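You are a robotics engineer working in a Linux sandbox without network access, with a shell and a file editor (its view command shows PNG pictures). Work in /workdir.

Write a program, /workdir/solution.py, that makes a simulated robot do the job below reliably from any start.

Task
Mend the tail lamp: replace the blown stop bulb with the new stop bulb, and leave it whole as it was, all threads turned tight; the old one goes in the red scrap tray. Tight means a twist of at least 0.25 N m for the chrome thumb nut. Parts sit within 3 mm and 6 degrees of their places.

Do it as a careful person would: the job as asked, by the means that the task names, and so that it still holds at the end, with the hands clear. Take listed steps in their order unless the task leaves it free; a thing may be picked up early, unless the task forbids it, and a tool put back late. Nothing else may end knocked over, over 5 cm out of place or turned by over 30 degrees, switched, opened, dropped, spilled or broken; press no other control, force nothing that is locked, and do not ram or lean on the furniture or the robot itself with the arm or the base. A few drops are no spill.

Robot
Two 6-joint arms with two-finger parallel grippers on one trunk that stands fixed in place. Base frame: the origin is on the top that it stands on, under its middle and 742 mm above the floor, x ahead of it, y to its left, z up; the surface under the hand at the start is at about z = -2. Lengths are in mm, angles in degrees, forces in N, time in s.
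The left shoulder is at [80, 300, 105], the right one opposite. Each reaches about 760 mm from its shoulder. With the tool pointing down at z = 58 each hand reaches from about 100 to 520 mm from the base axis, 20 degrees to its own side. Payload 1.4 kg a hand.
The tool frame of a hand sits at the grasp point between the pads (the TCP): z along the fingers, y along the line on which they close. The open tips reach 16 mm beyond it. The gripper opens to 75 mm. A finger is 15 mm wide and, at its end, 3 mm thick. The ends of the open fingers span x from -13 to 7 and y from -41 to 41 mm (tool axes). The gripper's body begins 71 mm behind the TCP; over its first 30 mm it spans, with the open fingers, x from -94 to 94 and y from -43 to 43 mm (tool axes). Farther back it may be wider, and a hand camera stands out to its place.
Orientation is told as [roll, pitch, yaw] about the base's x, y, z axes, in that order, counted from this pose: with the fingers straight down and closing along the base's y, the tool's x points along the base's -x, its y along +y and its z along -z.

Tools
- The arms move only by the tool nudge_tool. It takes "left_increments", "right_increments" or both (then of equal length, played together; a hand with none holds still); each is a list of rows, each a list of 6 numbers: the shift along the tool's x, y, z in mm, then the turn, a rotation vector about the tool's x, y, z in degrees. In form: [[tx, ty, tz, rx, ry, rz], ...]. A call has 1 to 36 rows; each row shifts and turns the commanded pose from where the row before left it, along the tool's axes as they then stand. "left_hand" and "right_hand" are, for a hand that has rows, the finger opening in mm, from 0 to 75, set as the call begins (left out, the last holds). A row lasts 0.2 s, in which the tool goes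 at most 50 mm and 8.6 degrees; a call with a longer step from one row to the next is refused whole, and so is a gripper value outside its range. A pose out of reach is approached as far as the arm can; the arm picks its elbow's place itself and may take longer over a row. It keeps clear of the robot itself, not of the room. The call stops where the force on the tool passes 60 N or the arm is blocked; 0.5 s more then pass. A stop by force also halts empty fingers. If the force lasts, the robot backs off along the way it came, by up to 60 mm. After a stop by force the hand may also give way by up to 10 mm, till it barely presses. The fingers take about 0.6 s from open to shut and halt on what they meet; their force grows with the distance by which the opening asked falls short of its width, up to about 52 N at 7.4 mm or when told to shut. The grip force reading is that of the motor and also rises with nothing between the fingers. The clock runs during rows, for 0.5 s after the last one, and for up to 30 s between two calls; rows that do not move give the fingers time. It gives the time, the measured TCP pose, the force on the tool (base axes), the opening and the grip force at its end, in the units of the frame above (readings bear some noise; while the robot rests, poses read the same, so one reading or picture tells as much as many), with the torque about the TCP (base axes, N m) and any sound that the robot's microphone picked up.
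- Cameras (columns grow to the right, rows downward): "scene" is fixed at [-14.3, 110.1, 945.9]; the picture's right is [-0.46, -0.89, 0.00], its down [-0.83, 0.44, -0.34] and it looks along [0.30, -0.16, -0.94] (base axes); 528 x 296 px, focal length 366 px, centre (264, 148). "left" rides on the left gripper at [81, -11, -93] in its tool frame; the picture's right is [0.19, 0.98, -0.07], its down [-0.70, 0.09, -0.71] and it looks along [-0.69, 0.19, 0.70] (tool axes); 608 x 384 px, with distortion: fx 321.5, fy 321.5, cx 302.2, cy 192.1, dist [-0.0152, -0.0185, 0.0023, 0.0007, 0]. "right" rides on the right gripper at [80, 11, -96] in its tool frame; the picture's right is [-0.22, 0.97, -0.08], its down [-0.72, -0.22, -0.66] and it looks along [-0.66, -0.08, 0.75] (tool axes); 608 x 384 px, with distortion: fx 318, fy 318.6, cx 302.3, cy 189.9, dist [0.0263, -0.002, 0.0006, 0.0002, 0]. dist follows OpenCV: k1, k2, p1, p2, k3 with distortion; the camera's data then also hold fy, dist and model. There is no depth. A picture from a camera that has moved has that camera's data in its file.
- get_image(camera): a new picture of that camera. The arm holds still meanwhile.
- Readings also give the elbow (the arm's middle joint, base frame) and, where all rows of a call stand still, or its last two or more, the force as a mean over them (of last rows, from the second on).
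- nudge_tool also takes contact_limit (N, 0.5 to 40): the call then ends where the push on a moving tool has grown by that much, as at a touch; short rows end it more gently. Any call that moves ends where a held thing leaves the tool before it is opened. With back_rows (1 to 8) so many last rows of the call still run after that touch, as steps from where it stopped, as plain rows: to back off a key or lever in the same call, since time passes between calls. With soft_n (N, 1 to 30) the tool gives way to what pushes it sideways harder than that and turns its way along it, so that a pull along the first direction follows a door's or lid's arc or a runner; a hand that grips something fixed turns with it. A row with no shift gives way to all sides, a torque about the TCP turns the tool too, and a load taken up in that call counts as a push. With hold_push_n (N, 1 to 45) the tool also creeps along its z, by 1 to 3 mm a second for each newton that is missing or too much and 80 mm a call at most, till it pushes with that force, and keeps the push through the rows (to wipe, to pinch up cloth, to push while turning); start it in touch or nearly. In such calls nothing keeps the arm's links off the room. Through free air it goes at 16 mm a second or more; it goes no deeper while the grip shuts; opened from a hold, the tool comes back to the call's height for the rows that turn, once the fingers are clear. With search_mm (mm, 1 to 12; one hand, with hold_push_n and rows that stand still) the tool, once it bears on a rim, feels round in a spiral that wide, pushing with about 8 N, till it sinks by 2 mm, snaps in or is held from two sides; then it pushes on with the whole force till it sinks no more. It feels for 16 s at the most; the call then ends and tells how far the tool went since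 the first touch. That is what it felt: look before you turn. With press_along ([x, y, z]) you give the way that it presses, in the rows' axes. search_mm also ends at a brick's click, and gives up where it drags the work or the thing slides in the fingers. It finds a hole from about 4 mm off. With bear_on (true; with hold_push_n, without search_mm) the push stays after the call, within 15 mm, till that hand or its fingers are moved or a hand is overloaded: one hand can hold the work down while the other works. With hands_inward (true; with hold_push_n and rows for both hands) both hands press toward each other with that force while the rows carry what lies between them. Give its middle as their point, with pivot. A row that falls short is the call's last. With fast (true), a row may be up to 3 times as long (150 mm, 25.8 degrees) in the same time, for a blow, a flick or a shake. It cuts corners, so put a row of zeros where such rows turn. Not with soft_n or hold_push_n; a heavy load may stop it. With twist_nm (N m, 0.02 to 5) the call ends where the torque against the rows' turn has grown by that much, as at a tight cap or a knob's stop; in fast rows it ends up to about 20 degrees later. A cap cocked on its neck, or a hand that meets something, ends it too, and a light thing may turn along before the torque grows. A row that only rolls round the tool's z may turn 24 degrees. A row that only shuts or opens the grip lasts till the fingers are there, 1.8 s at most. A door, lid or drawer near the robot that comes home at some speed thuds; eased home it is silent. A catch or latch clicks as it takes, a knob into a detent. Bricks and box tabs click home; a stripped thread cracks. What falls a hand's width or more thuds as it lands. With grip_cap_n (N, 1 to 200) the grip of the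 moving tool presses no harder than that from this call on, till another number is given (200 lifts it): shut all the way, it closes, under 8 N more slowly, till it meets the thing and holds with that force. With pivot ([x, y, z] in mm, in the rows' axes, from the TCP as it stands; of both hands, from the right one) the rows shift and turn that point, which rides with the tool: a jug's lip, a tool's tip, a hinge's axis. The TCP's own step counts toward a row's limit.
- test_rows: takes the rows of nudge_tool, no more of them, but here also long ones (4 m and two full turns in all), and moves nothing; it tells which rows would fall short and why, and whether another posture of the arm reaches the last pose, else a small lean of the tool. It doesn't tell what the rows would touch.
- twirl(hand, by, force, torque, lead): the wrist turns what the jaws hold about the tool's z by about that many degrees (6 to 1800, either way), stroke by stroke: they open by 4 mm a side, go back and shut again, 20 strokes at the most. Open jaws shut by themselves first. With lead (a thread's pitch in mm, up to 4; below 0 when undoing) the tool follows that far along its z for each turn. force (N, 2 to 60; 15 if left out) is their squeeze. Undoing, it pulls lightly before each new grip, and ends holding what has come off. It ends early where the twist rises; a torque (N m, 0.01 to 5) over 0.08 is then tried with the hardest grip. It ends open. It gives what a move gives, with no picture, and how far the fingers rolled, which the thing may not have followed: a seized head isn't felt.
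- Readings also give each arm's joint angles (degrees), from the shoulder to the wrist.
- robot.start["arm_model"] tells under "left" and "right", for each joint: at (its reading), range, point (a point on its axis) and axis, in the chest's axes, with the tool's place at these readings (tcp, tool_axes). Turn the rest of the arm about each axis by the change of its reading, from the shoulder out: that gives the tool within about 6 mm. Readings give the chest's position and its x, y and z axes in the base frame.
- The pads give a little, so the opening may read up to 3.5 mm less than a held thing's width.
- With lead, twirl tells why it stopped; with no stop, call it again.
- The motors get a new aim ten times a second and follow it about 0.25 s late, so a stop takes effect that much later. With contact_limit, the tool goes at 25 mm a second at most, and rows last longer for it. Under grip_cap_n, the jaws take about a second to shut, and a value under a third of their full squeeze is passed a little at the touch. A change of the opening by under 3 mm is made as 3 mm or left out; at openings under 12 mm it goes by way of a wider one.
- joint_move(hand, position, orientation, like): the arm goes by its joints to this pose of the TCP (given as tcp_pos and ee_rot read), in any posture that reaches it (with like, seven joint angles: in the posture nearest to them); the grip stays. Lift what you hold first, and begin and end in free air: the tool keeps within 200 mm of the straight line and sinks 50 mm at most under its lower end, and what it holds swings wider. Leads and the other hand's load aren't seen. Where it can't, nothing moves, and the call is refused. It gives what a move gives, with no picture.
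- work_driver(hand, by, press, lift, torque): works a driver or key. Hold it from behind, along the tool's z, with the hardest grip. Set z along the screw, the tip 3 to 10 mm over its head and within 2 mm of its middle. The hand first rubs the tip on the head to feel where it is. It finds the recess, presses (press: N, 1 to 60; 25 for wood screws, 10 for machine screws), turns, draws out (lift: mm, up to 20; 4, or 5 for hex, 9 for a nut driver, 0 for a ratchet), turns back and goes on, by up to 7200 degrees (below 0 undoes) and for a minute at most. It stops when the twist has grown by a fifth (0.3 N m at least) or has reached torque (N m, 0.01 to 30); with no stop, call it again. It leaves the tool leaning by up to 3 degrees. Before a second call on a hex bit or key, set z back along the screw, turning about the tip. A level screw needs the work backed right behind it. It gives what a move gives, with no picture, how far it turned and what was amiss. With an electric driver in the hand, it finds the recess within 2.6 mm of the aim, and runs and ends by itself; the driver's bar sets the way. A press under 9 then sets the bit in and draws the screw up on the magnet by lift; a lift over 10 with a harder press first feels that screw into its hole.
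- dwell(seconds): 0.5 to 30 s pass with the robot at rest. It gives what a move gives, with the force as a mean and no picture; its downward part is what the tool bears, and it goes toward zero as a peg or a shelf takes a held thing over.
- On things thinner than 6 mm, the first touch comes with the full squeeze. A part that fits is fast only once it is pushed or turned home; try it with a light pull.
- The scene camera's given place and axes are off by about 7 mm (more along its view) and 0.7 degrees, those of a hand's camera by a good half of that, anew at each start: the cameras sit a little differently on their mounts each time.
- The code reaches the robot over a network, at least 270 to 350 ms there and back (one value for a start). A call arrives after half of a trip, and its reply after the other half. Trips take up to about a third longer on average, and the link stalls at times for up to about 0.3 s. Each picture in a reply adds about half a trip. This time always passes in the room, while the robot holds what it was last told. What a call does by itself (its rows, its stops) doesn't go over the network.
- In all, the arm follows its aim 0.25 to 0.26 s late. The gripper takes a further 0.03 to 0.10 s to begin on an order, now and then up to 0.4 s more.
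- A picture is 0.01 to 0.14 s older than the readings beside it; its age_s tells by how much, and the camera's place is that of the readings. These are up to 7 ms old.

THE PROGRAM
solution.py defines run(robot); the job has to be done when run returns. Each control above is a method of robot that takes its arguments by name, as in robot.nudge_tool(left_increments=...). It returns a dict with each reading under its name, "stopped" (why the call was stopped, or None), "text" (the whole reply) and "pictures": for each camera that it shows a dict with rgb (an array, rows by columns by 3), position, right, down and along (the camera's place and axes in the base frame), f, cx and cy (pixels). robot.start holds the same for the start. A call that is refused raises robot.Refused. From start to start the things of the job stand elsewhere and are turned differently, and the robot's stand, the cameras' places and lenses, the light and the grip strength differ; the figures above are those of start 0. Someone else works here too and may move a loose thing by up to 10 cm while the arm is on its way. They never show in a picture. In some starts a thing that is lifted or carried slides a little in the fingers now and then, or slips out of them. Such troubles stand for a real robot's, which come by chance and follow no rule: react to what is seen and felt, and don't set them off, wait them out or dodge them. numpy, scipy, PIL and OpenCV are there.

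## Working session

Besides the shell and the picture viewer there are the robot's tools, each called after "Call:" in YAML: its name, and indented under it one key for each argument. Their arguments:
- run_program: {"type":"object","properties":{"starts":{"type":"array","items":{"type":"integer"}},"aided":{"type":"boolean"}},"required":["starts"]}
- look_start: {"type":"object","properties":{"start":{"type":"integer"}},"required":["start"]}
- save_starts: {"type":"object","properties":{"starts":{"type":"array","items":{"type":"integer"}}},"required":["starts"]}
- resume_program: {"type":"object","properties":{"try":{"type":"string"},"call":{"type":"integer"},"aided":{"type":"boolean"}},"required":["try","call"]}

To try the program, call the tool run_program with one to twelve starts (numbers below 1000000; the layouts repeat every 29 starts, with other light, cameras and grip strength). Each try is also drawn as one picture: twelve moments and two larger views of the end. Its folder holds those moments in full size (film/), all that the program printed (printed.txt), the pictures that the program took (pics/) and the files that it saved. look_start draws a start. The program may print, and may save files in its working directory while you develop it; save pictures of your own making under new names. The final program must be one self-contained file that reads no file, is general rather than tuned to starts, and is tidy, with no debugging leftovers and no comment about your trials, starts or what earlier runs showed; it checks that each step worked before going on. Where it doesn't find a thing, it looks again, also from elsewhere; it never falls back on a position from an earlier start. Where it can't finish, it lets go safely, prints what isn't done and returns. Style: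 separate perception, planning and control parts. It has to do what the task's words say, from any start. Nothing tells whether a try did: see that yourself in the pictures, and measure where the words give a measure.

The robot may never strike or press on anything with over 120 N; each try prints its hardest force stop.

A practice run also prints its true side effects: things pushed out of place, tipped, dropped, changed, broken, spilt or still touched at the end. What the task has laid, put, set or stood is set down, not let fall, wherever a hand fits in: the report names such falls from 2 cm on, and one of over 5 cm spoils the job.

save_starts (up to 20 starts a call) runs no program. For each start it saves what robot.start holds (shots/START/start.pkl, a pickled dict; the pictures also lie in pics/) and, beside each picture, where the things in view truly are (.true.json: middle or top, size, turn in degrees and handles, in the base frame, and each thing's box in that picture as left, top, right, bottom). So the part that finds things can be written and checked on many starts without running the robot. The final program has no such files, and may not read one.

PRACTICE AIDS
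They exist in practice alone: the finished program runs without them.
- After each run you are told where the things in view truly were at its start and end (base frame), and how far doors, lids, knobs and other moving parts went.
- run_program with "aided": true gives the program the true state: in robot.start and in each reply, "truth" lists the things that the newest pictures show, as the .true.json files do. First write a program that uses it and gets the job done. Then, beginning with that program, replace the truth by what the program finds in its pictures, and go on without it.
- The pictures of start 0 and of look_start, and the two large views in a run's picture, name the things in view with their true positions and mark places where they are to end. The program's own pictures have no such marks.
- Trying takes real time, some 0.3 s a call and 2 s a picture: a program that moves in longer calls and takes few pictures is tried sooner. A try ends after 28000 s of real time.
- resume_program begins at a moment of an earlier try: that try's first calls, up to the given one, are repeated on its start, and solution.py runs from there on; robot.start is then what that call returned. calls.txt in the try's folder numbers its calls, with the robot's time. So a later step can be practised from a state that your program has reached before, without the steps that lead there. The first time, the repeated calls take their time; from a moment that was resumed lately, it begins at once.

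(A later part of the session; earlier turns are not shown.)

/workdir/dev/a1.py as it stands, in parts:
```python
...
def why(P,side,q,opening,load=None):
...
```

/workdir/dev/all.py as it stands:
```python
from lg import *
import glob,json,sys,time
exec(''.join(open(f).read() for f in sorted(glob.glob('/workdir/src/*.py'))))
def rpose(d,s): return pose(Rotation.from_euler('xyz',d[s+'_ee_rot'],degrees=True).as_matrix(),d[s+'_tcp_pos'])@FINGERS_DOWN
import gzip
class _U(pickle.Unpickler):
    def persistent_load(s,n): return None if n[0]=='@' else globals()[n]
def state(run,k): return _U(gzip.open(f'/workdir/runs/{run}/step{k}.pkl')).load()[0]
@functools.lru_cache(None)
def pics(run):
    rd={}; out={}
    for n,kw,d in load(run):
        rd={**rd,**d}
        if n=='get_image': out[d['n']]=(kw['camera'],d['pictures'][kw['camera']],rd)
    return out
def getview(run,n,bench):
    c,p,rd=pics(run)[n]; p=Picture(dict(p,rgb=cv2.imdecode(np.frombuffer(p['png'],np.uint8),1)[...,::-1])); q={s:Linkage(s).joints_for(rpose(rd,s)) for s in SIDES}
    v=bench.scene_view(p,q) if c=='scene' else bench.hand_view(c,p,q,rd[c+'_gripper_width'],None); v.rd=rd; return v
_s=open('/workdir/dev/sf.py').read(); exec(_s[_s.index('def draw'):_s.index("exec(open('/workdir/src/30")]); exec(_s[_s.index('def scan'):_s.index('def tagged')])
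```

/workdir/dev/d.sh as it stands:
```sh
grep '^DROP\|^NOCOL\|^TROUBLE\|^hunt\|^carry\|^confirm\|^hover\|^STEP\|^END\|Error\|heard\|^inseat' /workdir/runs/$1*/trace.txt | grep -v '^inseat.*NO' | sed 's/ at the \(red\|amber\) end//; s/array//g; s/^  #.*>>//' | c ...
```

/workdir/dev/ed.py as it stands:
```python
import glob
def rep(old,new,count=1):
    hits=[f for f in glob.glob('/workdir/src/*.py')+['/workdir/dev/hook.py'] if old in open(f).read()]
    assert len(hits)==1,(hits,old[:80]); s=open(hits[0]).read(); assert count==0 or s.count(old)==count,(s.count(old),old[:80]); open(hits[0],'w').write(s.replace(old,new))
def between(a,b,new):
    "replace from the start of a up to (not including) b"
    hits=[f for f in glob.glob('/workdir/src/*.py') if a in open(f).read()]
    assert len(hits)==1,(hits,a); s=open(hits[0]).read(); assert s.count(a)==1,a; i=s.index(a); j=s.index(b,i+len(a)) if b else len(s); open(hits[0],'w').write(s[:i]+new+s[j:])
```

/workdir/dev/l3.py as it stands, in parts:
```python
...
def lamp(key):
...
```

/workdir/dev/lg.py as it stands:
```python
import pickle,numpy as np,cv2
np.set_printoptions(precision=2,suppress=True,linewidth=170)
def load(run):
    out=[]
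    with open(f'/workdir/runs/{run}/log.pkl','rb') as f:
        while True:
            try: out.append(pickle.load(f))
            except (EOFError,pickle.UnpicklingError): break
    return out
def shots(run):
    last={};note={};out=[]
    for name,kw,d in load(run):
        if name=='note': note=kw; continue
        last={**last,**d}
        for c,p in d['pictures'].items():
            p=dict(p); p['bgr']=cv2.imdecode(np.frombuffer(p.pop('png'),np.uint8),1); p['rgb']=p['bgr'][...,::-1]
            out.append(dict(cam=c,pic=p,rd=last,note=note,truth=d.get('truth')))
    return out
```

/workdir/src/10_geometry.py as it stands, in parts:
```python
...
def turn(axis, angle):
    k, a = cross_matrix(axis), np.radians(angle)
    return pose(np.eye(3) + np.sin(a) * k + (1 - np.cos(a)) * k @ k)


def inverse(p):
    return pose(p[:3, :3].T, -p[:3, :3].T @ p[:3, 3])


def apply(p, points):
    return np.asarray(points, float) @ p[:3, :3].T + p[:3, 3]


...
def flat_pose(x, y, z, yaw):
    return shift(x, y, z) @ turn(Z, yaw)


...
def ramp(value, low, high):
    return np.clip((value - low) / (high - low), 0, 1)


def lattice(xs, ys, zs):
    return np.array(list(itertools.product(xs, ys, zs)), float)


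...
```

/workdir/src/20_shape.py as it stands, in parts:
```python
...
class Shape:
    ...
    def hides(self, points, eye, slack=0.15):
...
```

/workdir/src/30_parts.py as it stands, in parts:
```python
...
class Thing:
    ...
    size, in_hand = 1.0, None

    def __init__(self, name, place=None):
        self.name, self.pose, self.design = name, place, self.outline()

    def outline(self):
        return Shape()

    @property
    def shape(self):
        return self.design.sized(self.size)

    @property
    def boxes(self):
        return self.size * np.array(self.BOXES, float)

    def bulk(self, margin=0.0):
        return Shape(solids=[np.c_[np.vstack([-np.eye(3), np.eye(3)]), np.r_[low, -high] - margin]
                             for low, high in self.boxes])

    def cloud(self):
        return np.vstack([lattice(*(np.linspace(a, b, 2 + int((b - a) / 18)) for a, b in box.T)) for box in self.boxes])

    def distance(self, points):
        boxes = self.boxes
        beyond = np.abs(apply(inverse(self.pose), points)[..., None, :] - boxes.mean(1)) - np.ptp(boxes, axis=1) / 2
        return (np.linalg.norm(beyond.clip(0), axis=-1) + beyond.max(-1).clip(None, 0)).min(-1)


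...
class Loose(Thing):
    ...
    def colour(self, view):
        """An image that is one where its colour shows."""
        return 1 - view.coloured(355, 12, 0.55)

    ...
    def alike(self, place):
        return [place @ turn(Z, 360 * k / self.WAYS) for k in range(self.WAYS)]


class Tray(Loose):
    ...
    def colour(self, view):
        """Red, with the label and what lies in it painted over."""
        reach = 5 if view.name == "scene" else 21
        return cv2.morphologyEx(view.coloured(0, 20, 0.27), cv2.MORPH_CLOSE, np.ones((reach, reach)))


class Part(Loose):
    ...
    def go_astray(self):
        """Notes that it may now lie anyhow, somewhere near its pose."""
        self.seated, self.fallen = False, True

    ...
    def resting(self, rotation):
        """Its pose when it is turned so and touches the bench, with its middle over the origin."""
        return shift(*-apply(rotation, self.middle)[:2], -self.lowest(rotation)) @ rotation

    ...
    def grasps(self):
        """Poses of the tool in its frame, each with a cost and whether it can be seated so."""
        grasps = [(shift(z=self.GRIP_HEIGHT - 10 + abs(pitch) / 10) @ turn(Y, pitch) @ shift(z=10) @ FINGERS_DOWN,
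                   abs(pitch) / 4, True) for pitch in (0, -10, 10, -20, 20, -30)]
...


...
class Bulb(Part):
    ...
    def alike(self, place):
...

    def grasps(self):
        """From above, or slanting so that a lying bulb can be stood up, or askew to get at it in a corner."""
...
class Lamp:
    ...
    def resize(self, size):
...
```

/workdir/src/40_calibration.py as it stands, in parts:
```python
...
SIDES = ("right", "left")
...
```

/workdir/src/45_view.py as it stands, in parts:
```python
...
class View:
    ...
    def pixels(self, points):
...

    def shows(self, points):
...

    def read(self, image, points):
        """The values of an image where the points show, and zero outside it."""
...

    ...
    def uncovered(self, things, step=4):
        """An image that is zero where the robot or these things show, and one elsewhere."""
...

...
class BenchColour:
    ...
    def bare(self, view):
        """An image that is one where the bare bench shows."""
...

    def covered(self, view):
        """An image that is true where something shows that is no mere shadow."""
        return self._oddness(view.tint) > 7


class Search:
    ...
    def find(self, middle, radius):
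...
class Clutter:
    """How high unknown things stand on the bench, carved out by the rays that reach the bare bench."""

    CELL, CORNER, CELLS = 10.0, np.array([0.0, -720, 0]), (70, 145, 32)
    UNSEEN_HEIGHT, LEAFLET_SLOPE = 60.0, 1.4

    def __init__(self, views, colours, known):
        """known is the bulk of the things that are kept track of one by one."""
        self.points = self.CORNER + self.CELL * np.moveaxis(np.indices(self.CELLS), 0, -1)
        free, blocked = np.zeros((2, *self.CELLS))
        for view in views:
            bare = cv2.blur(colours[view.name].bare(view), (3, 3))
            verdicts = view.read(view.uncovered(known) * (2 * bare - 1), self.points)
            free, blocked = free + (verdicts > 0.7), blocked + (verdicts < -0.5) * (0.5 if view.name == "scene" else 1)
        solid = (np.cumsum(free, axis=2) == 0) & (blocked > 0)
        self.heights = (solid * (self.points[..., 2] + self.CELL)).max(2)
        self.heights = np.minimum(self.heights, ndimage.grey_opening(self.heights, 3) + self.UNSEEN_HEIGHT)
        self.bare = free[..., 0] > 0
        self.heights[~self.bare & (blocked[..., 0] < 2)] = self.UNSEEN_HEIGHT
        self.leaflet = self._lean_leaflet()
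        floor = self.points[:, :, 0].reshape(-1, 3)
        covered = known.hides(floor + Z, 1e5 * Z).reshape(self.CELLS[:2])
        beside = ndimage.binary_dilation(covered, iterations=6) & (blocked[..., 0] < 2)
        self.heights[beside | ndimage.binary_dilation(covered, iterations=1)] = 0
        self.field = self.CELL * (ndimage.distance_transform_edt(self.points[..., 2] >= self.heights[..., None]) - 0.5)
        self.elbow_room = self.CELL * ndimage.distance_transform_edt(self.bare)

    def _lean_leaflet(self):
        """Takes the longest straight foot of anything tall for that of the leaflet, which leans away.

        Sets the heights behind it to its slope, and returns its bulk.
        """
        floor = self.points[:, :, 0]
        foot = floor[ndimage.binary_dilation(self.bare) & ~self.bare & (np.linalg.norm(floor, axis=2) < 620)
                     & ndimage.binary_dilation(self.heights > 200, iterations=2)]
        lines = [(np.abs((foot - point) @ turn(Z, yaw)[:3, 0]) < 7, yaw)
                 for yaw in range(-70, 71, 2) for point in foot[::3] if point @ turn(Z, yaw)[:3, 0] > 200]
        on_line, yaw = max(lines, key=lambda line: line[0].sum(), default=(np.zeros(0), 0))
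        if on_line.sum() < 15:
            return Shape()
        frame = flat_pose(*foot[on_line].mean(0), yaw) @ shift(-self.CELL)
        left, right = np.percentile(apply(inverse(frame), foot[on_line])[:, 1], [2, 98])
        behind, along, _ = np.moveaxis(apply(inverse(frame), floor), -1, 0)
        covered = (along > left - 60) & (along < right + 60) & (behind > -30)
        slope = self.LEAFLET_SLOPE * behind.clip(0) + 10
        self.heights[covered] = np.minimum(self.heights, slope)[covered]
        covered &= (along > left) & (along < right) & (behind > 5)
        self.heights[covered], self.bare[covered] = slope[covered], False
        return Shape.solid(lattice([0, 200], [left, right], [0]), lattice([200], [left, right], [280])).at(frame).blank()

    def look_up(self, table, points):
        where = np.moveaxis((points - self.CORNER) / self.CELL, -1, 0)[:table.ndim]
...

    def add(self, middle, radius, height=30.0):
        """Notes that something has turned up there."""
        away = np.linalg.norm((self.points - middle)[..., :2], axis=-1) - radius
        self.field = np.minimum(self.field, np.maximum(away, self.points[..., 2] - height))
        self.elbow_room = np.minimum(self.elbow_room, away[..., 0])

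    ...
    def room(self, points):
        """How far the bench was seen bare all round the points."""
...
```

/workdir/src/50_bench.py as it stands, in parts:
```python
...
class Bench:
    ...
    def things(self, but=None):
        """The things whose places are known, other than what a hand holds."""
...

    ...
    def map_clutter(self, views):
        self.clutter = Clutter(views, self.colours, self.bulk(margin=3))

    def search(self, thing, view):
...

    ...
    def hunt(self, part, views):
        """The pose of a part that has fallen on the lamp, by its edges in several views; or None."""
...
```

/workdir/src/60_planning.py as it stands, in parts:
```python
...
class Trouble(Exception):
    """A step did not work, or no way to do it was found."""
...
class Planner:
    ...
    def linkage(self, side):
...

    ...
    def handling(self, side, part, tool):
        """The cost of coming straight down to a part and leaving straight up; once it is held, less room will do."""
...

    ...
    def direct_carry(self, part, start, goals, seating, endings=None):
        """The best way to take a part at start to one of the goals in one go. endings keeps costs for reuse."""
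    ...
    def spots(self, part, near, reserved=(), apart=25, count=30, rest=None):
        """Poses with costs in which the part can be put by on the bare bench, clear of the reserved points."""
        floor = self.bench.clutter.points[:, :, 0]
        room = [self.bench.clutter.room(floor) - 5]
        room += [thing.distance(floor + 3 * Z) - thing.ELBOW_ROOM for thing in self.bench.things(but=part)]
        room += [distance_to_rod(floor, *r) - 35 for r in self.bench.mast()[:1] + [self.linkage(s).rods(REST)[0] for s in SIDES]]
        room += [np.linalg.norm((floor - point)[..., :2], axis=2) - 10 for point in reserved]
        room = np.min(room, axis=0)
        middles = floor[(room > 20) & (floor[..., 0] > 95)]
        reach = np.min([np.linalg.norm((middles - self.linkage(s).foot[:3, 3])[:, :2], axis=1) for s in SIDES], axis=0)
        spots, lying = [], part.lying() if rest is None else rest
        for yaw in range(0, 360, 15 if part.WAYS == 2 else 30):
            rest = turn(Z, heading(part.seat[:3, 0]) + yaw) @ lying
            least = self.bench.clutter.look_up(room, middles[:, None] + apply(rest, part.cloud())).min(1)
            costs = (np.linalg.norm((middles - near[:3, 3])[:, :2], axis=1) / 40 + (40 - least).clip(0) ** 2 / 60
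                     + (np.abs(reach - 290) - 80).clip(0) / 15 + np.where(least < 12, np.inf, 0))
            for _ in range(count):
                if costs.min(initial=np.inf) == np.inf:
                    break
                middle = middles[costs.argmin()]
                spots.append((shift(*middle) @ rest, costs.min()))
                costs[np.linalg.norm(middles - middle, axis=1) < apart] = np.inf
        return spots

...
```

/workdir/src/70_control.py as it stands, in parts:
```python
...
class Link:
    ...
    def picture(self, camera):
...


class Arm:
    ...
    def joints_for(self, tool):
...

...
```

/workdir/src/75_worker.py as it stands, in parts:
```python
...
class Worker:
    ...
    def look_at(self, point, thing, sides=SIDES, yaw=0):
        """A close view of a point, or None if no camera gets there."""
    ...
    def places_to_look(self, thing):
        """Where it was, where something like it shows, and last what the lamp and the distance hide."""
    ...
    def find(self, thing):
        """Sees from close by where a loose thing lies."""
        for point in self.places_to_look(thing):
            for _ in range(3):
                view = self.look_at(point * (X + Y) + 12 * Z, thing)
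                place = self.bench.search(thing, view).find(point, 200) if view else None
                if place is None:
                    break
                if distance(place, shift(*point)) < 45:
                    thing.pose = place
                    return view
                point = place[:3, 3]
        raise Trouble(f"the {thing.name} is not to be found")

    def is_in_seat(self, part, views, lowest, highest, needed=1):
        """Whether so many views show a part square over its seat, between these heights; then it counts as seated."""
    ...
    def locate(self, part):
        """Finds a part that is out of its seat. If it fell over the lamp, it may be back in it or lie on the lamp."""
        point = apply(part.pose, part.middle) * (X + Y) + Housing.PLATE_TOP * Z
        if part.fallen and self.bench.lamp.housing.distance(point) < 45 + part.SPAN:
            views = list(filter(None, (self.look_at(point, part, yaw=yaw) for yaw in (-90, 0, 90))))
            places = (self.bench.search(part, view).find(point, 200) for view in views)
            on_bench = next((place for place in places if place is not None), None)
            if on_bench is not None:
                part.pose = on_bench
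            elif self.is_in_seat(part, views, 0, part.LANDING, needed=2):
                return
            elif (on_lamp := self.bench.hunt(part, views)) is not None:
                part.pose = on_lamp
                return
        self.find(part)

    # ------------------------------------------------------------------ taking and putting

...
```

```bash
cd /workdir && sed -i 's/\^DROP/^DROP\\|^NOCOL/' dev/d.sh; sh dev/d.sh 025 150
```

```text
DROPTEST red lens (1, 1, 0) 2
carry red lens right 4.5 direct [248.7 -77.2  75.3] tilt 0.0 yaw 93.4 0.0 s
hover red lens [249.8 -78.1  49.3] tilt 0.0 yaw 95.4 q [ 57.  12.  94.  73.  90. -40.]
TROUBLE 226 the red lens slipped out of the fingers
DROPTEST red lens (8, 9, 10) 15
confirm red lens 229 m0.40 score 0.28 [318.8 -83.5  27. ] tilt 97.1 yaw 91.7  ERR [ 89.1  -5.1 -42.9] ttilt 0
confirm red lens 235 m0.00 score 0 NO 
confirm red lens 237 m0.00 score 0 NO 
confirm red lens 239 m0.57 score 0.0 [292.1 -65.9  22.7] tilt 97.3 yaw -86.8  ERR [ 25.5  10.9 -47.2] ttilt 0
confirm red lens 241 m0.00 score 0 NO 
confirm red lens 243 m0.52 score 0.48 [338.4 -70.3  32.2] tilt 179.8 yaw 88.4  ERR [ 90.3   7.5 -53.9] ttilt 0
confirm red lens 245 m0.00 score 0 NO 
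confirm red lens 247 m0.00 score 0 NO 
confirm red lens 267 m0.28 score 0 NO 
confirm red lens 271 m0.57 score 0.0 [292.3 -64.5  22.7] tilt 97.2 yaw -86.8  ERR [ 25.8  12.4 -47.2] ttilt 0
confirm red lens 273 m0.00 score 0 NO 
confirm red lens 275 m0.00 score 0 NO 
confirm red lens 277 m0.54 score 0.0 [294.8 -60.9  22.2] tilt 97.2 yaw -86.8  ERR [ 28.3  15.9 -47.7] ttilt 0
TROUBLE 277 the red lens can't be reached
confirm red lens 279 m0.00 score 0 NO 
confirm red lens 282 m0.00 score 0 NO 
confirm red lens 284 m0.39 score 0 NO 
inseat red lens 279 m0.78/89  [-0.04 -0.68  0.56  1.63  0.5   0.07]  ERR [-0.6  0.5  0.9] ttilt 0
NOCOLOUR red lens 282
inseat red lens 284 m0.69/159  [ 0.68  1.69  1.45  1.36  0.26 -0.34]  ERR [1.9 0.  1.8] ttilt 0
carry red lens right 4.5 direct [248.7 -77.1  75.3] tilt 0.0 yaw 93.4 0.0 s
hover red lens [258.2 -84.6  59.3] tilt 0.0 yaw 108.4 q [ 56.  10.  93.  75.  90. -54.]
TROUBLE 299 the red lens slipped out of the fingers
DROPTEST red lens (0, -27, 10) 30
confirm red lens 302 m0.43 score 0 NO 
confirm red lens 304 m0.46 score 0.43 [292.4 -55.1  22.3] tilt 97.0 yaw 95.1  ERR [ 44.7  26.5 -55.5] ttilt 35
confirm red lens 309 m0.00 score 0 NO 
confirm red lens 311 m0.59 score 0.0 [297.  -49.9  25.6] tilt 97.2 yaw -78.7  ERR [ 21.8  25.4 -48.2] ttilt 10
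confirm red lens 313 m0.00 score 0 NO 
confirm red lens 315 m0.00 score 0 NO 
confirm red lens 317 m0.00 score 0 NO 
confirm red lens 319 m0.00 score 0 NO 
confirm red lens 339 m0.00 score 0 NO 
confirm red lens 343 m0.31 score 0 NO 
confirm red lens 347 m0.00 score 0 NO 
confirm red lens 349 m0.54 score 0.04 [308.5 -57.2  23.1] tilt 97.1 yaw -79.7  ERR [ 34.3  17.4 -49.7] ttilt 10
TROUBLE 349 the red lens can't be reached
confirm red lens 351 m0.49 score 0.02 [312.2 -85.6  22.8] tilt 97.1 yaw -79.3  ERR [ 38.  -11.1 -50.1] ttilt 10
confirm red lens 357 m0.00 score 0 NO 
confirm red lens 359 m0.60 score 0.06 [287.4 -36.   26.4] tilt 96.9 yaw -78.9  ERR [ 13.2  38.4 -46.4] ttilt 10
confirm red lens 361 m0.00 score 0 NO 
confirm red lens 363 m0.45 score 0 NO 
confirm red lens 365 m0.00 score 0 NO 
confirm red lens 367 m0.00 score 0 NO 
confirm red lens 387 m0.29 score 0 NO 
confirm red lens 391 m0.56 score 0.0 [294.4 -63.9  22.1] tilt 97.2 yaw -87.3  ERR [ 27.8  13.  -47.8] ttilt 0
confirm red lens 393 m0.00 score 0 NO 
confirm red lens 395 m0.00 score 0 NO 
confirm red lens 397 m0.51 score 0.0 [295.7 -61.2  19.9] tilt 97.2 yaw -87.1  ERR [ 29.2  15.8 -49.9] ttilt 0
TROUBLE 397 the red lens can't be reached
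confirm red lens 400 m0.52 score 0.02 [ 194.  -124.1   28.4] tilt 179.6 yaw 92.8  ERR [-54.1 -46.2 -57.8] ttilt 0
confirm red lens 408 m0.00 score 0 NO 
confirm red lens 410 m0.00 score 0 NO 
confirm red lens 412 m0.00 score 0 NO 
confirm red lens 414 m0.00 score 0 NO 
confirm red lens 416 m0.00 score 0 NO 
confirm red lens 436 m0.30 score 0 NO 
confirm red lens 440 m0.55 score 0.0 [293.3 -63.6  22.1] tilt 97.2 yaw -87.3  ERR [ 26.8  13.4 -47.7] ttilt 0
confirm red lens 442 m0.00 score 0 NO 
confirm red lens 444 m0.44 score 0 NO 
confirm red lens 446 m0.52 score 0.0 [295.7 -61.1  20.6] tilt 97.3 yaw -87.2  ERR [ 29.1  15.9 -49.3] ttilt 0
TROUBLE 446 the red lens can't be reached
confirm red lens 449 m0.53 score 0.0 [ 191.6 -121.2   28.4] tilt 179.7 yaw 93.3  ERR [-56.5 -43.3 -57.7] ttilt 0
confirm red lens 457 m0.00 score 0 NO 
confirm red lens 459 m0.00 score 0 NO 
confirm red lens 461 m0.00 score 0 NO 
confirm red lens 463 m0.00 score 0 NO 
confirm red lens 465 m0.00 score 0 NO 
confirm red lens 485 m0.31 score 0 NO 
confirm red lens 489 m0.58 score 0.0 [294.1 -58.7  21.2] tilt 97.2 yaw -87.3  ERR [ 27.6  18.3 -48.6] ttilt 0
TROUBLE 489 the red lens can't be reached
confirm red lens 491 m0.00 score 0 NO 
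confirm red lens 494 m0.00 score 0 NO 
confirm red lens 496 m0.35 score 0 NO 
inseat red lens 491 m0.80/84  [-0.49 -1.01  0.89  0.97  2.92 -0.87]  ERR [-0.7  0.2  1.2] ttilt 0
inseat red lens 494 m0.67/106  [-0.95 -1.   -0.21 -2.89  1.07 -0.79]  ERR [0.5 1.3 0.1] ttilt 0
carry red lens right 4.5 direct [248.7 -77.2  75.3] tilt 0.0 yaw 93.4 0.0 s
hover red lens [221.8 -78.8  59.3] tilt 0.0 yaw 123.4 q [ 64.   5.  98.  75.  90. -61.]
TROUBLE 514 the red lens slipped out of the fingers
confirm red lens 517 m0.58 score 0.64 [ 138.3 -189.2   38.7] tilt 179.7 yaw 108.7  ERR [ 2.  -1.1  0.6] ttilt 179
confirm red lens 524 m0.54 score 0.52 [ 137.8 -190.6   38.8] tilt 179.5 yaw 108.8  ERR [ 1.5 -2.4  0.6] ttilt 179
TROUBLE 524 the red lens can't be reached
confirm red lens 526 m0.54 score 0.57 [ 137.9 -190.3   38.8] tilt 179.6 yaw -71.2  ERR [ 1.6 -2.2  0.7] ttilt 179
TROUBLE 526 the red lens can't be reached
confirm red lens 528 m0.54 score 0.54 [ 137.8 -190.3   38.9] tilt 179.6 yaw -71.2  ERR [ 1.5 -2.2  0.7] ttilt 179
TROUBLE 528 the red lens can't be reached
confirm red lens 530 m0.55 score 0.57 [ 137.9 -190.2   38.8] tilt 179.6 yaw -71.3  ERR [ 1.6 -2.1  0.7] ttilt 179
TROUBLE 530 the red lens can't be reached
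confirm red lens 532 m0.54 score 0.52 [ 137.8 -190.1   38.8] tilt 179.6 yaw 108.7  ERR [ 1.5 -2.   0.7] ttilt 179
TROUBLE 532 the red lens can't be reached
```

```bash
cd /workdir && cat > dev/h4.py <<'E'
from a1 import *
j=state('020_start120',4); P=j.planner; b=j.bench; n=b.lamp.lens; n.go_astray()
goals=[(p,0.) for p in n.alike(n.seat)]
place=flat_pose(137.9,-190.3,38.8,108.7)@turn(X,180); n.pose=place; G=n.grasps()
for g,own,s in G[6:]:
  for a in n.alike(place):
    t=a@g
    if t[2,2]<-.7:
      for side in SIDES[:1]:
        n.pose=place; h=P.handling(side,n,t); n.pose=None
        lk=P.linkage(side); q=lk.joints_for(t); print(side,round(h,1),q,why(P,side,q,65)[:3])
n.pose=place
for tilt in (0,25,45,90,105,135,180):
    sp=P.spots(n,n.seat,rest=n.resting(turn(Y,tilt))); print(tilt,len(sp),P.direct_carry(n,place,sp,False)[:2])
E
python3 dev/h4.py
```

```text
right inf [ 79.1   6.2 130.   83.7 111.8 156.6] ('clutter', np.float64(-2.4), array([-39.5, -48.5, -35. ,   0. ]))
right inf [ 14.1 -33.2 154.6  63.5  46.5 -97.9] ('col', np.float64(-5.6), array([ -14.,   21., -125.,   22.]))
right inf [ 71.7  -9.4 137.1  76.1 108.7 145.5] ('col', np.float64(-3.7), array([-96. , -56.5, -56. ,   0. ]))
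right inf [ 37.3 -39.6 152.4  56.5  62.7 -69.8] ('clutter', np.float64(-3.2), array([-22. ,  53.5, -46. ,   0. ]))
right inf [ 59.7 -24.  143.9  69.4 102.3 130.7] ('col', np.float64(-17.2), array([-96. , -56.5, -56. ,   0. ]))
right inf [ 57.  -32.8 148.1  54.5  79.2 -51.7] ('clutter', np.float64(-3.9), array([ -7.5,  53.5, -46. ,   0. ]))
right inf [ 41.1 -34.5 149.9  64.4  91.1 111.2] ('col', np.float64(-18.1), array([-81.3, -56.5, -56. ,   0. ]))
right inf [ 70.1 -19.7 142.3  56.4  91.  -39.7] ('clutter', np.float64(-4.0), array([ -7.5,  53.5, -46. ,   0. ]))
right inf [ 18.  -35.6 154.4  61.6  76.3  88. ] ('col', np.float64(-15.5), array([-66.6, -56.5, -56. ,   0. ]))
right inf [ 78.2  -4.6 135.6  60.8  98.8 -31. ] ('clutter', np.float64(-3.8), array([  7. ,  48.5, -35. ,   0. ]))
right inf [ -2.  -24.2 157.   59.1  63.8  65.1] ('col', np.float64(-11.2), array([-66.6, -56.5, -56. ,   0. ]))
right inf [ 83.1  10.7 128.5  66.9 103.9 -24. ] ('clutter', np.float64(-0.2), array([-4. , 35.5, 16. ,  0. ]))
right inf [-14.8  -3.6 156.9  56.   55.9  45.6] ('col', np.float64(-7.7), array([-51.9, -56.5, -56. ,   0. ]))
right inf [ 86.1  25.7 121.5  74.  107.5 -18. ] ('nut at the red end', np.float64(-1.1), array([-96. , -56.5, -56. ,   0. ]))
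0 720 (inf, None)
25 720 (inf, None)
45 720 (inf, None)
90 720 (inf, None)
105 720 (inf, None)
135 720 (inf, None)
180 720 (inf, None)
```

```bash
cd /workdir && cat dev/a2.py; python3 dev/a2.py 020_start120:4 022_start121:7 022_start122:7 022_start123:7 022_start124:7 022_start125:7
```

```text
from all import *
out=[]
for run,k in [(a.split(':')[0],int(a.split(':')[1])) for a in sys.argv[1:]]:
    j=state(run,k); C=j.bench.clutter
    im=cv2.applyColorMap((C.heights/320*255).clip(0,255).astype(np.uint8),cv2.COLORMAP_JET)[::-1,::-1]; im=cv2.resize(im,None,fx=4,fy=4,interpolation=0)
    for t in j.bench.things():
        for p in apply(t.pose,t.cloud()): cv2.circle(im,(int((720-p[1])*.4+2),int((690-p[0])*.4+2)),1,(255,255,255),-1)
    n=[n for n,p in pics(run).items() if p[0]=='scene'][0]; s=cv2.imdecode(np.frombuffer(pics(run)[n][1]['png'],np.uint8),1)
    out.append(np.hstack([im,cv2.resize(s,(500,280))]))
cv2.imwrite('m.png',np.vstack(out))
```

View /workdir/dev/m.png

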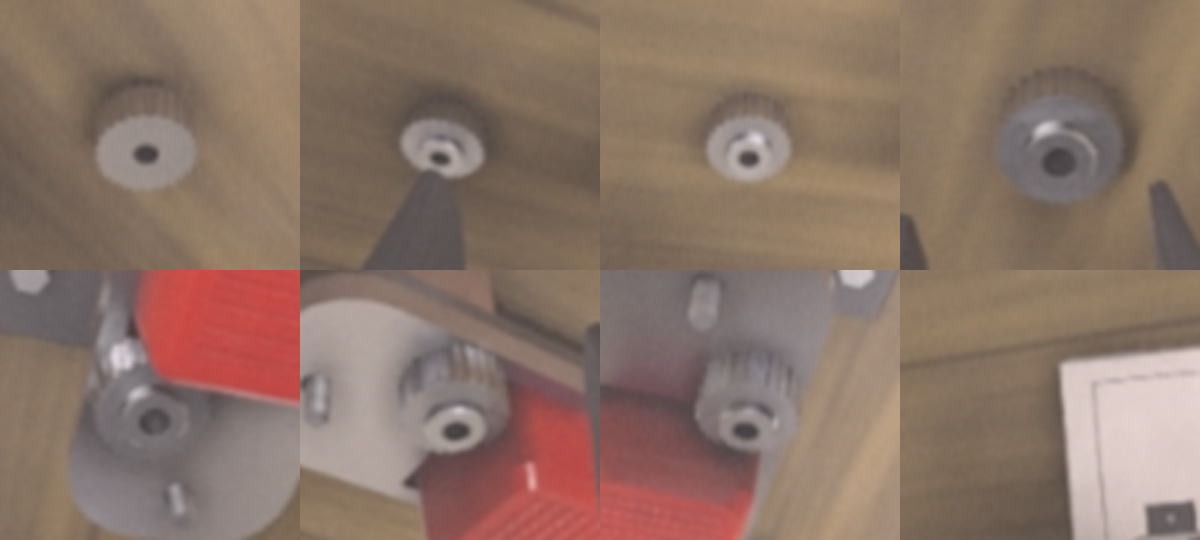

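View /workdir/m.png

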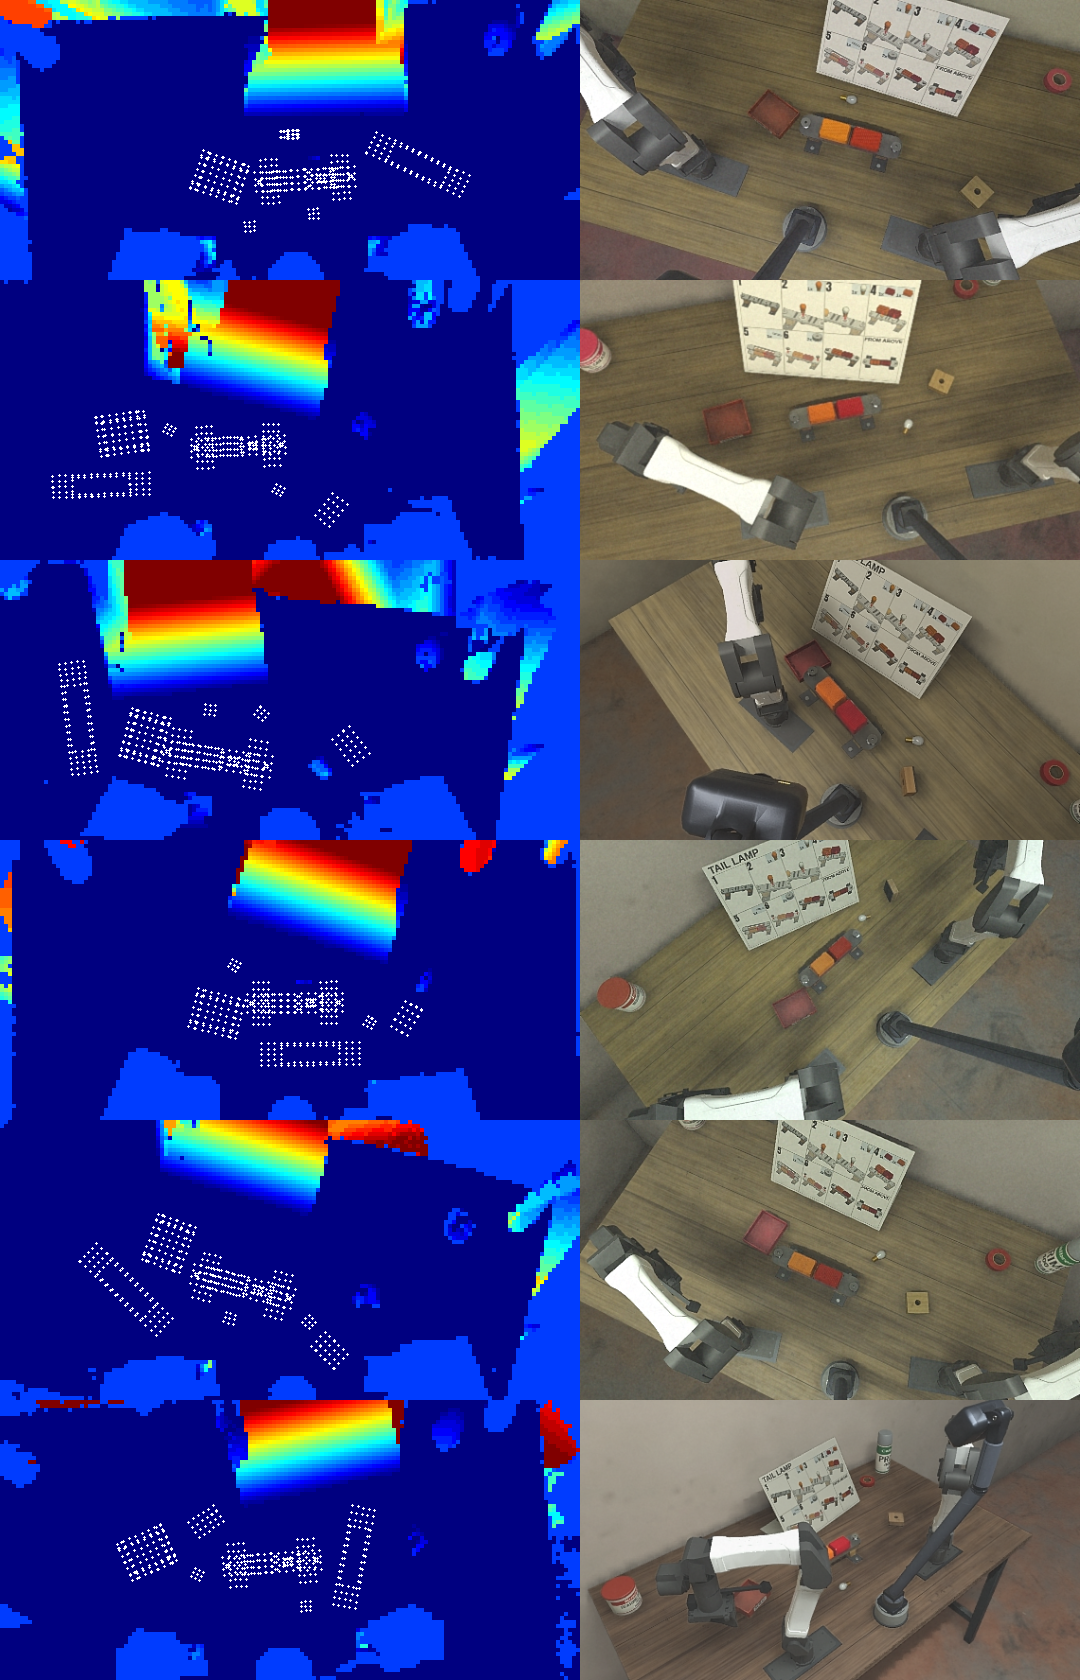

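```bash
cd /workdir && rm m.png; sed -i "s#'m.png'#'/workdir/dev/m.png'#" dev/a2.py; cat dev/sv.py | head -30; cat > dev/h6.py <<'E'
from all import *
from all import _U
import re
np.set_printoptions(suppress=True,precision=0,linewidth=200)
out=[]
for run in sorted(glob.glob('/workdir/runs/02[02]_*')):
    run=run.split('/')[-1]; j,_,n1,G=_U(gzip.open(f'/workdir/runs/{run}/step1.pkl')).load(); b=j.bench
    t=next(t for _,_,d in load(run) for t in d.get('truth') or [] if 'block' in t['name'])
    F=G@flat_pose(*t['centre'],t['yaw']); c=apply(F,lattice(*[(-s/2,s/2) for s in t['size']]))
    print(run,t['size'],t['tilt'],b.clutter.distance(c).round(),'room',b.clutter.room(c).max().round())
    V=[getview(run,n,b) for n in pics(run) if n<=n1]; row=[]
    for v in V:
        p=F[:3,3]
        if v.shows(p) and v.read(v.uncovered(b.bulk()),p)>.5:
            px=v.pixels(p); s=np.linalg.norm(v.camera[:3,3]-p)/v.picture.focal[0]; w=int(130/s)
            im=cv2.resize(cv2.getRectSubPix(v.picture.rgb.astype(np.uint8),(w,w),tuple(map(float,px)))[...,::-1],(64,64))
            m=cv2.resize(cv2.getRectSubPix(b.colours[v.name].bare(v).astype(np.float32),(w,w),tuple(map(float,px))),(64,64))
            row+=[im,np.repeat((255*(1-m))[...,None],3,2).astype(np.uint8)]
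    row=(row+[row[0]*0]*14)[:14]; out.append(np.hstack(row)); pics.cache_clear()
cv2.imwrite('/workdir/dev/m.png',np.vstack(out))
E
python3 dev/h6.py
```

```text
from sf import *
import glob
for f in sorted(glob.glob('/workdir/src/4*')): exec(open(f).read())
RUNS=[59,60,61,64,68,74,75,80,85,86]
def survey(s):
    run=f'012_start{s}'; d=pickle.load(open(f'/workdir/runs/{run}/end.pkl','rb')); cal=Calibration.__new__(Calibration); cal.__dict__=d['cal']; cal.linkages=cal._unpack(cal.state)[0]
    V=[]; T={}; sh=whole_lamp(cal.size)
    for o in shots(run):
        c=o['cam']; p=Picture(o['pic'])
        for t in o['truth'] or []: T[t['name']]=t
        if c=='scene': v=View(c,p,cal.stand@p.stated)
        else:
            q=Linkage(c).joints_for(tool_of(o['rd'],c)); v=View(c,p,cal.linkages[c].tool_pose(q)@cal.mounts[c],hand_bulk(o['rd'][c+'_gripper_width']).at(inverse(cal.mounts[c])))
        if c=='scene':
            f=v.fit(sh,cal.lamp,[15,15,.01,.01,.01,1]); v.camera=cal.lamp@inverse(f.place)
        v.name=c; V.append(v)
    t=T['chrome lamp surround']; G=cal.lamp@inverse(flat_pose(*t['centre'][:2],T['red scrap tray']['foot_top_z'][0],t['yaw']))
    return cal,V,T,G
020_start116 [58.0, 58.0, 23.0] 0 [ 6.  6.  8.  9. 10. 15. -0.  9.] room 15.0
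020_start117 [61.0, 61.0, 24.0] 0 [ 5.  5.  4.  4.  1.  1. -3. -0.] room 10.0
020_start118 [58.0, 58.0, 23.0] 0 [ 7.  7.  1.  3.  6.  6. -5.  6.] room 12.0
020_start120 [59.0, 59.0, 24.0] 0 [ 75.  75. 128. 128.  47.  47. 103. 103.] room 133.0
022_start121 [56.0, 56.0, 22.0] 0 [ 9. 10. 17. 17.  2.  5.  7.  8.] room 22.0
022_start122 [64.0, 64.0, 26.0] 90 [18. 18. 15. 21. 21. 21. 16. 18.] room 26.0
022_start123 [56.0, 56.0, 22.0] 90 [18. 25. 23. 27. 16. 19. 16. 16.] room 26.0
022_start124 [61.0, 61.0, 25.0] 0 [14. 14. 15. 15.  5.  5.  3. 11.] room 20.0
022_start125 [58.0, 58.0, 23.0] 0 [13. 13. 35. 35.  4.  5.  6. 13.] room 40.0
022_start126 [57.0, 57.0, 23.0] 0 [ 7.  7.  4.  4.  6.  6. -3.  3.] room 12.0
```

View /workdir/dev/m.png

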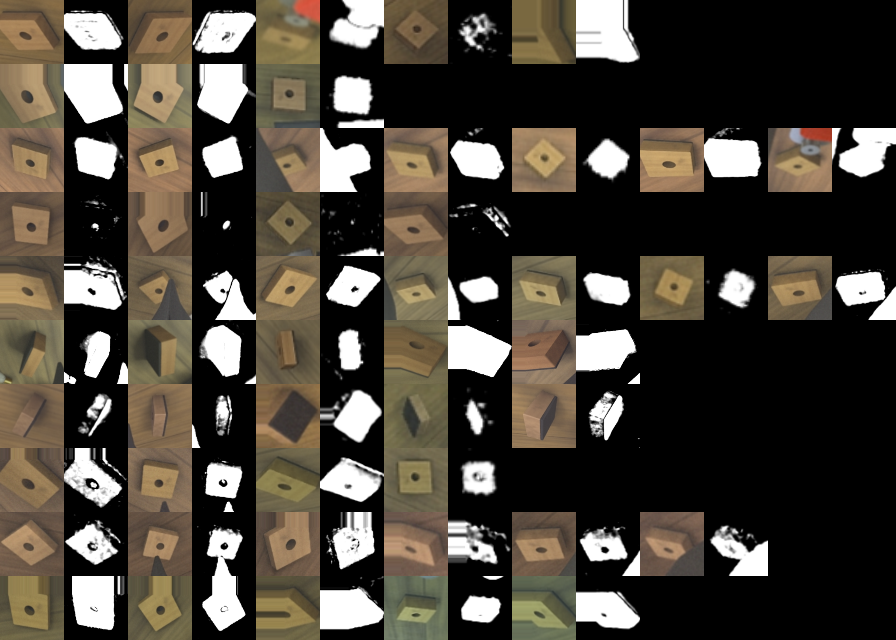

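```bash
cd /workdir && cp -r src old/src4 && cat > /tmp/e.py <<'E'
import sys; sys.path.insert(0,'/workdir/dev')
from ed import *
rep('''    def covered(self, view):''','''    def surely_bare(self, view):
        """As bare, without the patches that are brighter than the bench round them, as wooden things are."""
        bare, value = self.bare(view), cv2.GaussianBlur(view.hsv[..., 2], (0, 0), 1)
        shrink = 1 / 4 if view.name == "scene" else 1 / 12
        small = cv2.resize(value * bare + np.median(value[bare > 0.5]) * (1 - bare) if bare.max() > 0.5 else value,
                           None, fx=shrink, fy=shrink, interpolation=cv2.INTER_AREA)
        usual = cv2.resize(ndimage.percentile_filter(small, 62, 19), tuple(view.picture.size))
        return cv2.blur(bare * (1 - ramp(value / (usual + 1), 1.07, 1.15)), (3, 3))

    def covered(self, view):''')
between('''    UNSEEN_HEIGHT, LEAFLET_SLOPE''','''    def _lean_leaflet''','''    UNSEEN_HEIGHT, LEAFLET_SLOPE = 60.0, 1.4

    def __init__(self, views, colours, known, stand):
        """known is the bulk of the things that are kept track of one by one, stand the robot's base frame."""
        self.points = self.CORNER + self.CELL * np.moveaxis(np.indices(self.CELLS), 0, -1)
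        self.floor = self.points[:, :, 0]
        free, blocked = np.zeros((2, *self.CELLS))
        for view in views:
            verdicts = view.read(view.uncovered(known) * (2 * colours[view.name].surely_bare(view) - 1), self.points)
            free, blocked = free + (verdicts > 0.7), blocked + (verdicts < -0.5) * (0.5 if view.name == "scene" else 1)
        solid = (np.cumsum(free, axis=2) == 0) & (blocked > 0)
        heights = (solid * (self.points[..., 2] + self.CELL)).max(2)
        heights = np.minimum(heights, ndimage.grey_opening(heights, 3) + self.UNSEEN_HEIGHT)
        self.bare = free[..., 0] > 0
        self.unseen = ~self.bare & (blocked[..., 0] < 2)
        heights[self.unseen] = self.UNSEEN_HEIGHT
        ahead, aside, _ = np.moveaxis(apply(inverse(stand), self.floor), -1, 0)
        footplates = (ahead < 135) & (np.abs(np.abs(aside) - 300) < 150)
        self.heights = np.where(footplates, heights.clip(None, self.CELL), heights)
        self.leaflet = self._lean_leaflet()
        near_known = self._under(known, 6)
        self._swell(~(self.bare | self.unseen | footplates | near_known | self._under(self.leaflet, 6)))
        self.heights[near_known & self.unseen | self._under(known, 1)] = 0
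        self._measure()

    def _under(self, bulk, cells):
        covered = bulk.hides(self.floor.reshape(-1, 3) + Z, 1e5 * Z).reshape(self.CELLS[:2])
        return ndimage.binary_dilation(covered, iterations=cells)

    def _swell(self, cells):
        """Gives small things back what views that are a little off have carved away from them."""
        disc = np.hypot(*np.mgrid[-2:3, -2:3]) < 2.5
        swollen = ndimage.grey_dilation(cells * np.minimum(self.heights + 15, 80), footprint=disc)
        self.heights, self.bare = np.maximum(self.heights, swollen), self.bare & (swollen == 0)

    def _measure(self):
        self.field = self.CELL * (ndimage.distance_transform_edt(self.points[..., 2] >= self.heights[..., None]) - 0.5)
        self.elbow_room = self.CELL * ndimage.distance_transform_edt(self.bare)

''')
rep('''        floor = self.points[:, :, 0]
        foot = floor[''','''        floor = self.floor
        foot = floor[''')
between('''    def add(self, middle, radius''','''    def distance(self, points):
        return self.look_up''','''    def fill_in(self, view, colour, known):
        """Clears the places that were out of sight so far and that now show bare or hold a known thing."""
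        bare = view.read(view.uncovered(known) * colour.surely_bare(view), self.floor) > 0.85
        self.heights[self.unseen & (bare | self._under(known, 3))] = 0
        self._measure()

    def add(self, middle, radius, height):
        """Notes that something has turned up there."""
        cells = np.linalg.norm((self.floor - middle)[..., :2], axis=-1) <= radius
        self.heights, self.bare = np.maximum(self.heights, cells * height), self.bare & ~cells
        self._measure()

''')
rep("floor = self.bench.clutter.points[:, :, 0]","floor = self.bench.clutter.floor")
rep('''self.bulk(margin=3))
''','''self.bulk(margin=3), self.calibration.stand)

    def note(self, thing, place, view):
        """Takes in where a view shows a thing, and what else it shows of the bench."""
        thing.pose = place
        self.clutter.fill_in(view, self.colours[view.name], self.bulk(margin=3))
''')
between('''        """Sees from close by where a loose''','''        raise Trouble(f"the {thing.name} is not to be found")''','''        """Sees from close by where a loose thing lies; if it has fallen, views from two sides have to agree."""
        looks = [(0, 0), (70, 12), (-70, 12)] if thing.fallen else [(0, 45)] * 3
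        for point in self.places_to_look(thing):
            for yaw, within in looks:
                view = self.look_at(point * (X + Y) + 12 * Z, thing, yaw=yaw)
                place = self.bench.search(thing, view).find(point, 200) if view else None
                if place is not None:
                    before, point = point, apply(place, thing.middle)
                    if np.linalg.norm((point - before)[:2]) < within:
                        self.bench.note(thing, place, view)
                        return view
                elif yaw == 0:
                    break
''')
between('''            places = (self.bench.search(part, view).find''','''        self.find(part)

    # ---''','''            if self.is_in_seat(part, views, 0, part.LANDING, needed=2):
                return
            place = self.bench.hunt(part, views)
            if place is not None:
                part.pose = place
                return
''')
mid='''    @property
    def middle(self):
        return (self.boxes[:, 0].min(0) + self.boxes[:, 1].max(0)) / 2

'''
rep(mid,'')
rep('''    def bulk(self, margin=0.0):''',mid+'''    def bulk(self, margin=0.0):''')
E
python3 /tmp/e.py; cat > dev/h6.py <<'E'
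from all import *
from all import _U
np.set_printoptions(suppress=True,precision=0,linewidth=200)
out=[]
for run in sorted(glob.glob('/workdir/runs/'+sys.argv[1]+'_*')):
    run=run.split('/')[-1]; j,_,n1,G=_U(gzip.open(f'/workdir/runs/{run}/step1.pkl')).load(); b=j.bench
    t=next(t for _,_,d in load(run) for t in d.get('truth') or [] if 'block' in t['name'])
    s=t['size']; F=G@flat_pose(*t['centre'],t['yaw']); c=apply(F,lattice(*[(-s/2,s/2) for s in ((s[2],s[0],s[0]) if t['tilt'] else s)])); c2=apply(F,lattice(*[(-s/2,s/2) for s in ((s[0],s[2],s[0]) if t['tilt'] else s)]))
    V=[getview(run,n,b) for n in pics(run) if n<=n1]; b.map_clutter(V); C=b.clutter
    if C.distance(c2).max()<C.distance(c).max(): c=c2
    print(run,t['tilt'],C.distance(c).round(),'room',C.room(c).max().round())
    im=cv2.applyColorMap((np.sqrt(C.heights/320)*255).clip(0,255).astype(np.uint8),cv2.COLORMAP_JET)[::-1,::-1]; im=cv2.resize(im,None,fx=3,fy=3,interpolation=0)
    for p in np.vstack([apply(t.pose,t.cloud()) for t in b.things()]+[c]): cv2.circle(im,(int((720-p[1])*.3+1),int((690-p[0])*.3+1)),0,(255,255,255),-1)
    out.append(im); pics.cache_clear()
if len(out)%2: out.append(out[0]*0)
cv2.imwrite('/workdir/dev/m.png',np.vstack([np.hstack(out[i:i+2]) for i in range(0,len(out),2)]))
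E
python3 dev/h6.py '02[02]'; python3 - <<'E'
import json,glob
S=set()
for f in glob.glob('/workdir/shots/*/pics/*scene*.true.json'):
    d=json.load(open(f)); d=d if isinstance(d,list) else d.get('things',d)
    for t in d:
        if t['centre'][0]<190: S.add((t['name'],*t['centre'][:2]))
print(sorted(s for s in S if 'chrome' not in s[0] and 'lens' not in s[0]))
E
```

```text
020_start116 0 [-5. -5. -5. -5. -5. -5. -5. -5.] room 0.0
020_start117 0 [-1. -1. -5. -5.  1.  3. -5. -5.] room 6.0
020_start118 0 [-5. -5. -5. -5. -5. -5. -5. -5.] room 0.0
020_start120 0 [ 6.  6. -5. -5.  3.  3. -5. -5.] room 11.0
022_start121 0 [-5. -5. -3. -3. -5. -5. -5. -5.] room 2.0
022_start122 90 [-5. -5. -5. -5. -5. -5. -5. -5.] room 0.0
022_start123 90 [-5.  1. -5. -1. -5.  1. -5. -5.] room 0.0
022_start124 0 [-5. -5. -4. -4. -5. -5. -5. -5.] room 1.0
022_start125 0 [-5. -5. 13. 13. -5. -5. -5. -5.] room 18.0
022_start126 0 [-3. -3. -5. -5. -5. -5. -5. -5.] room 2.0Traceback (most recent call last):
  File "<stdin>", line 6, in <module>
KeyError: 'centre'
```

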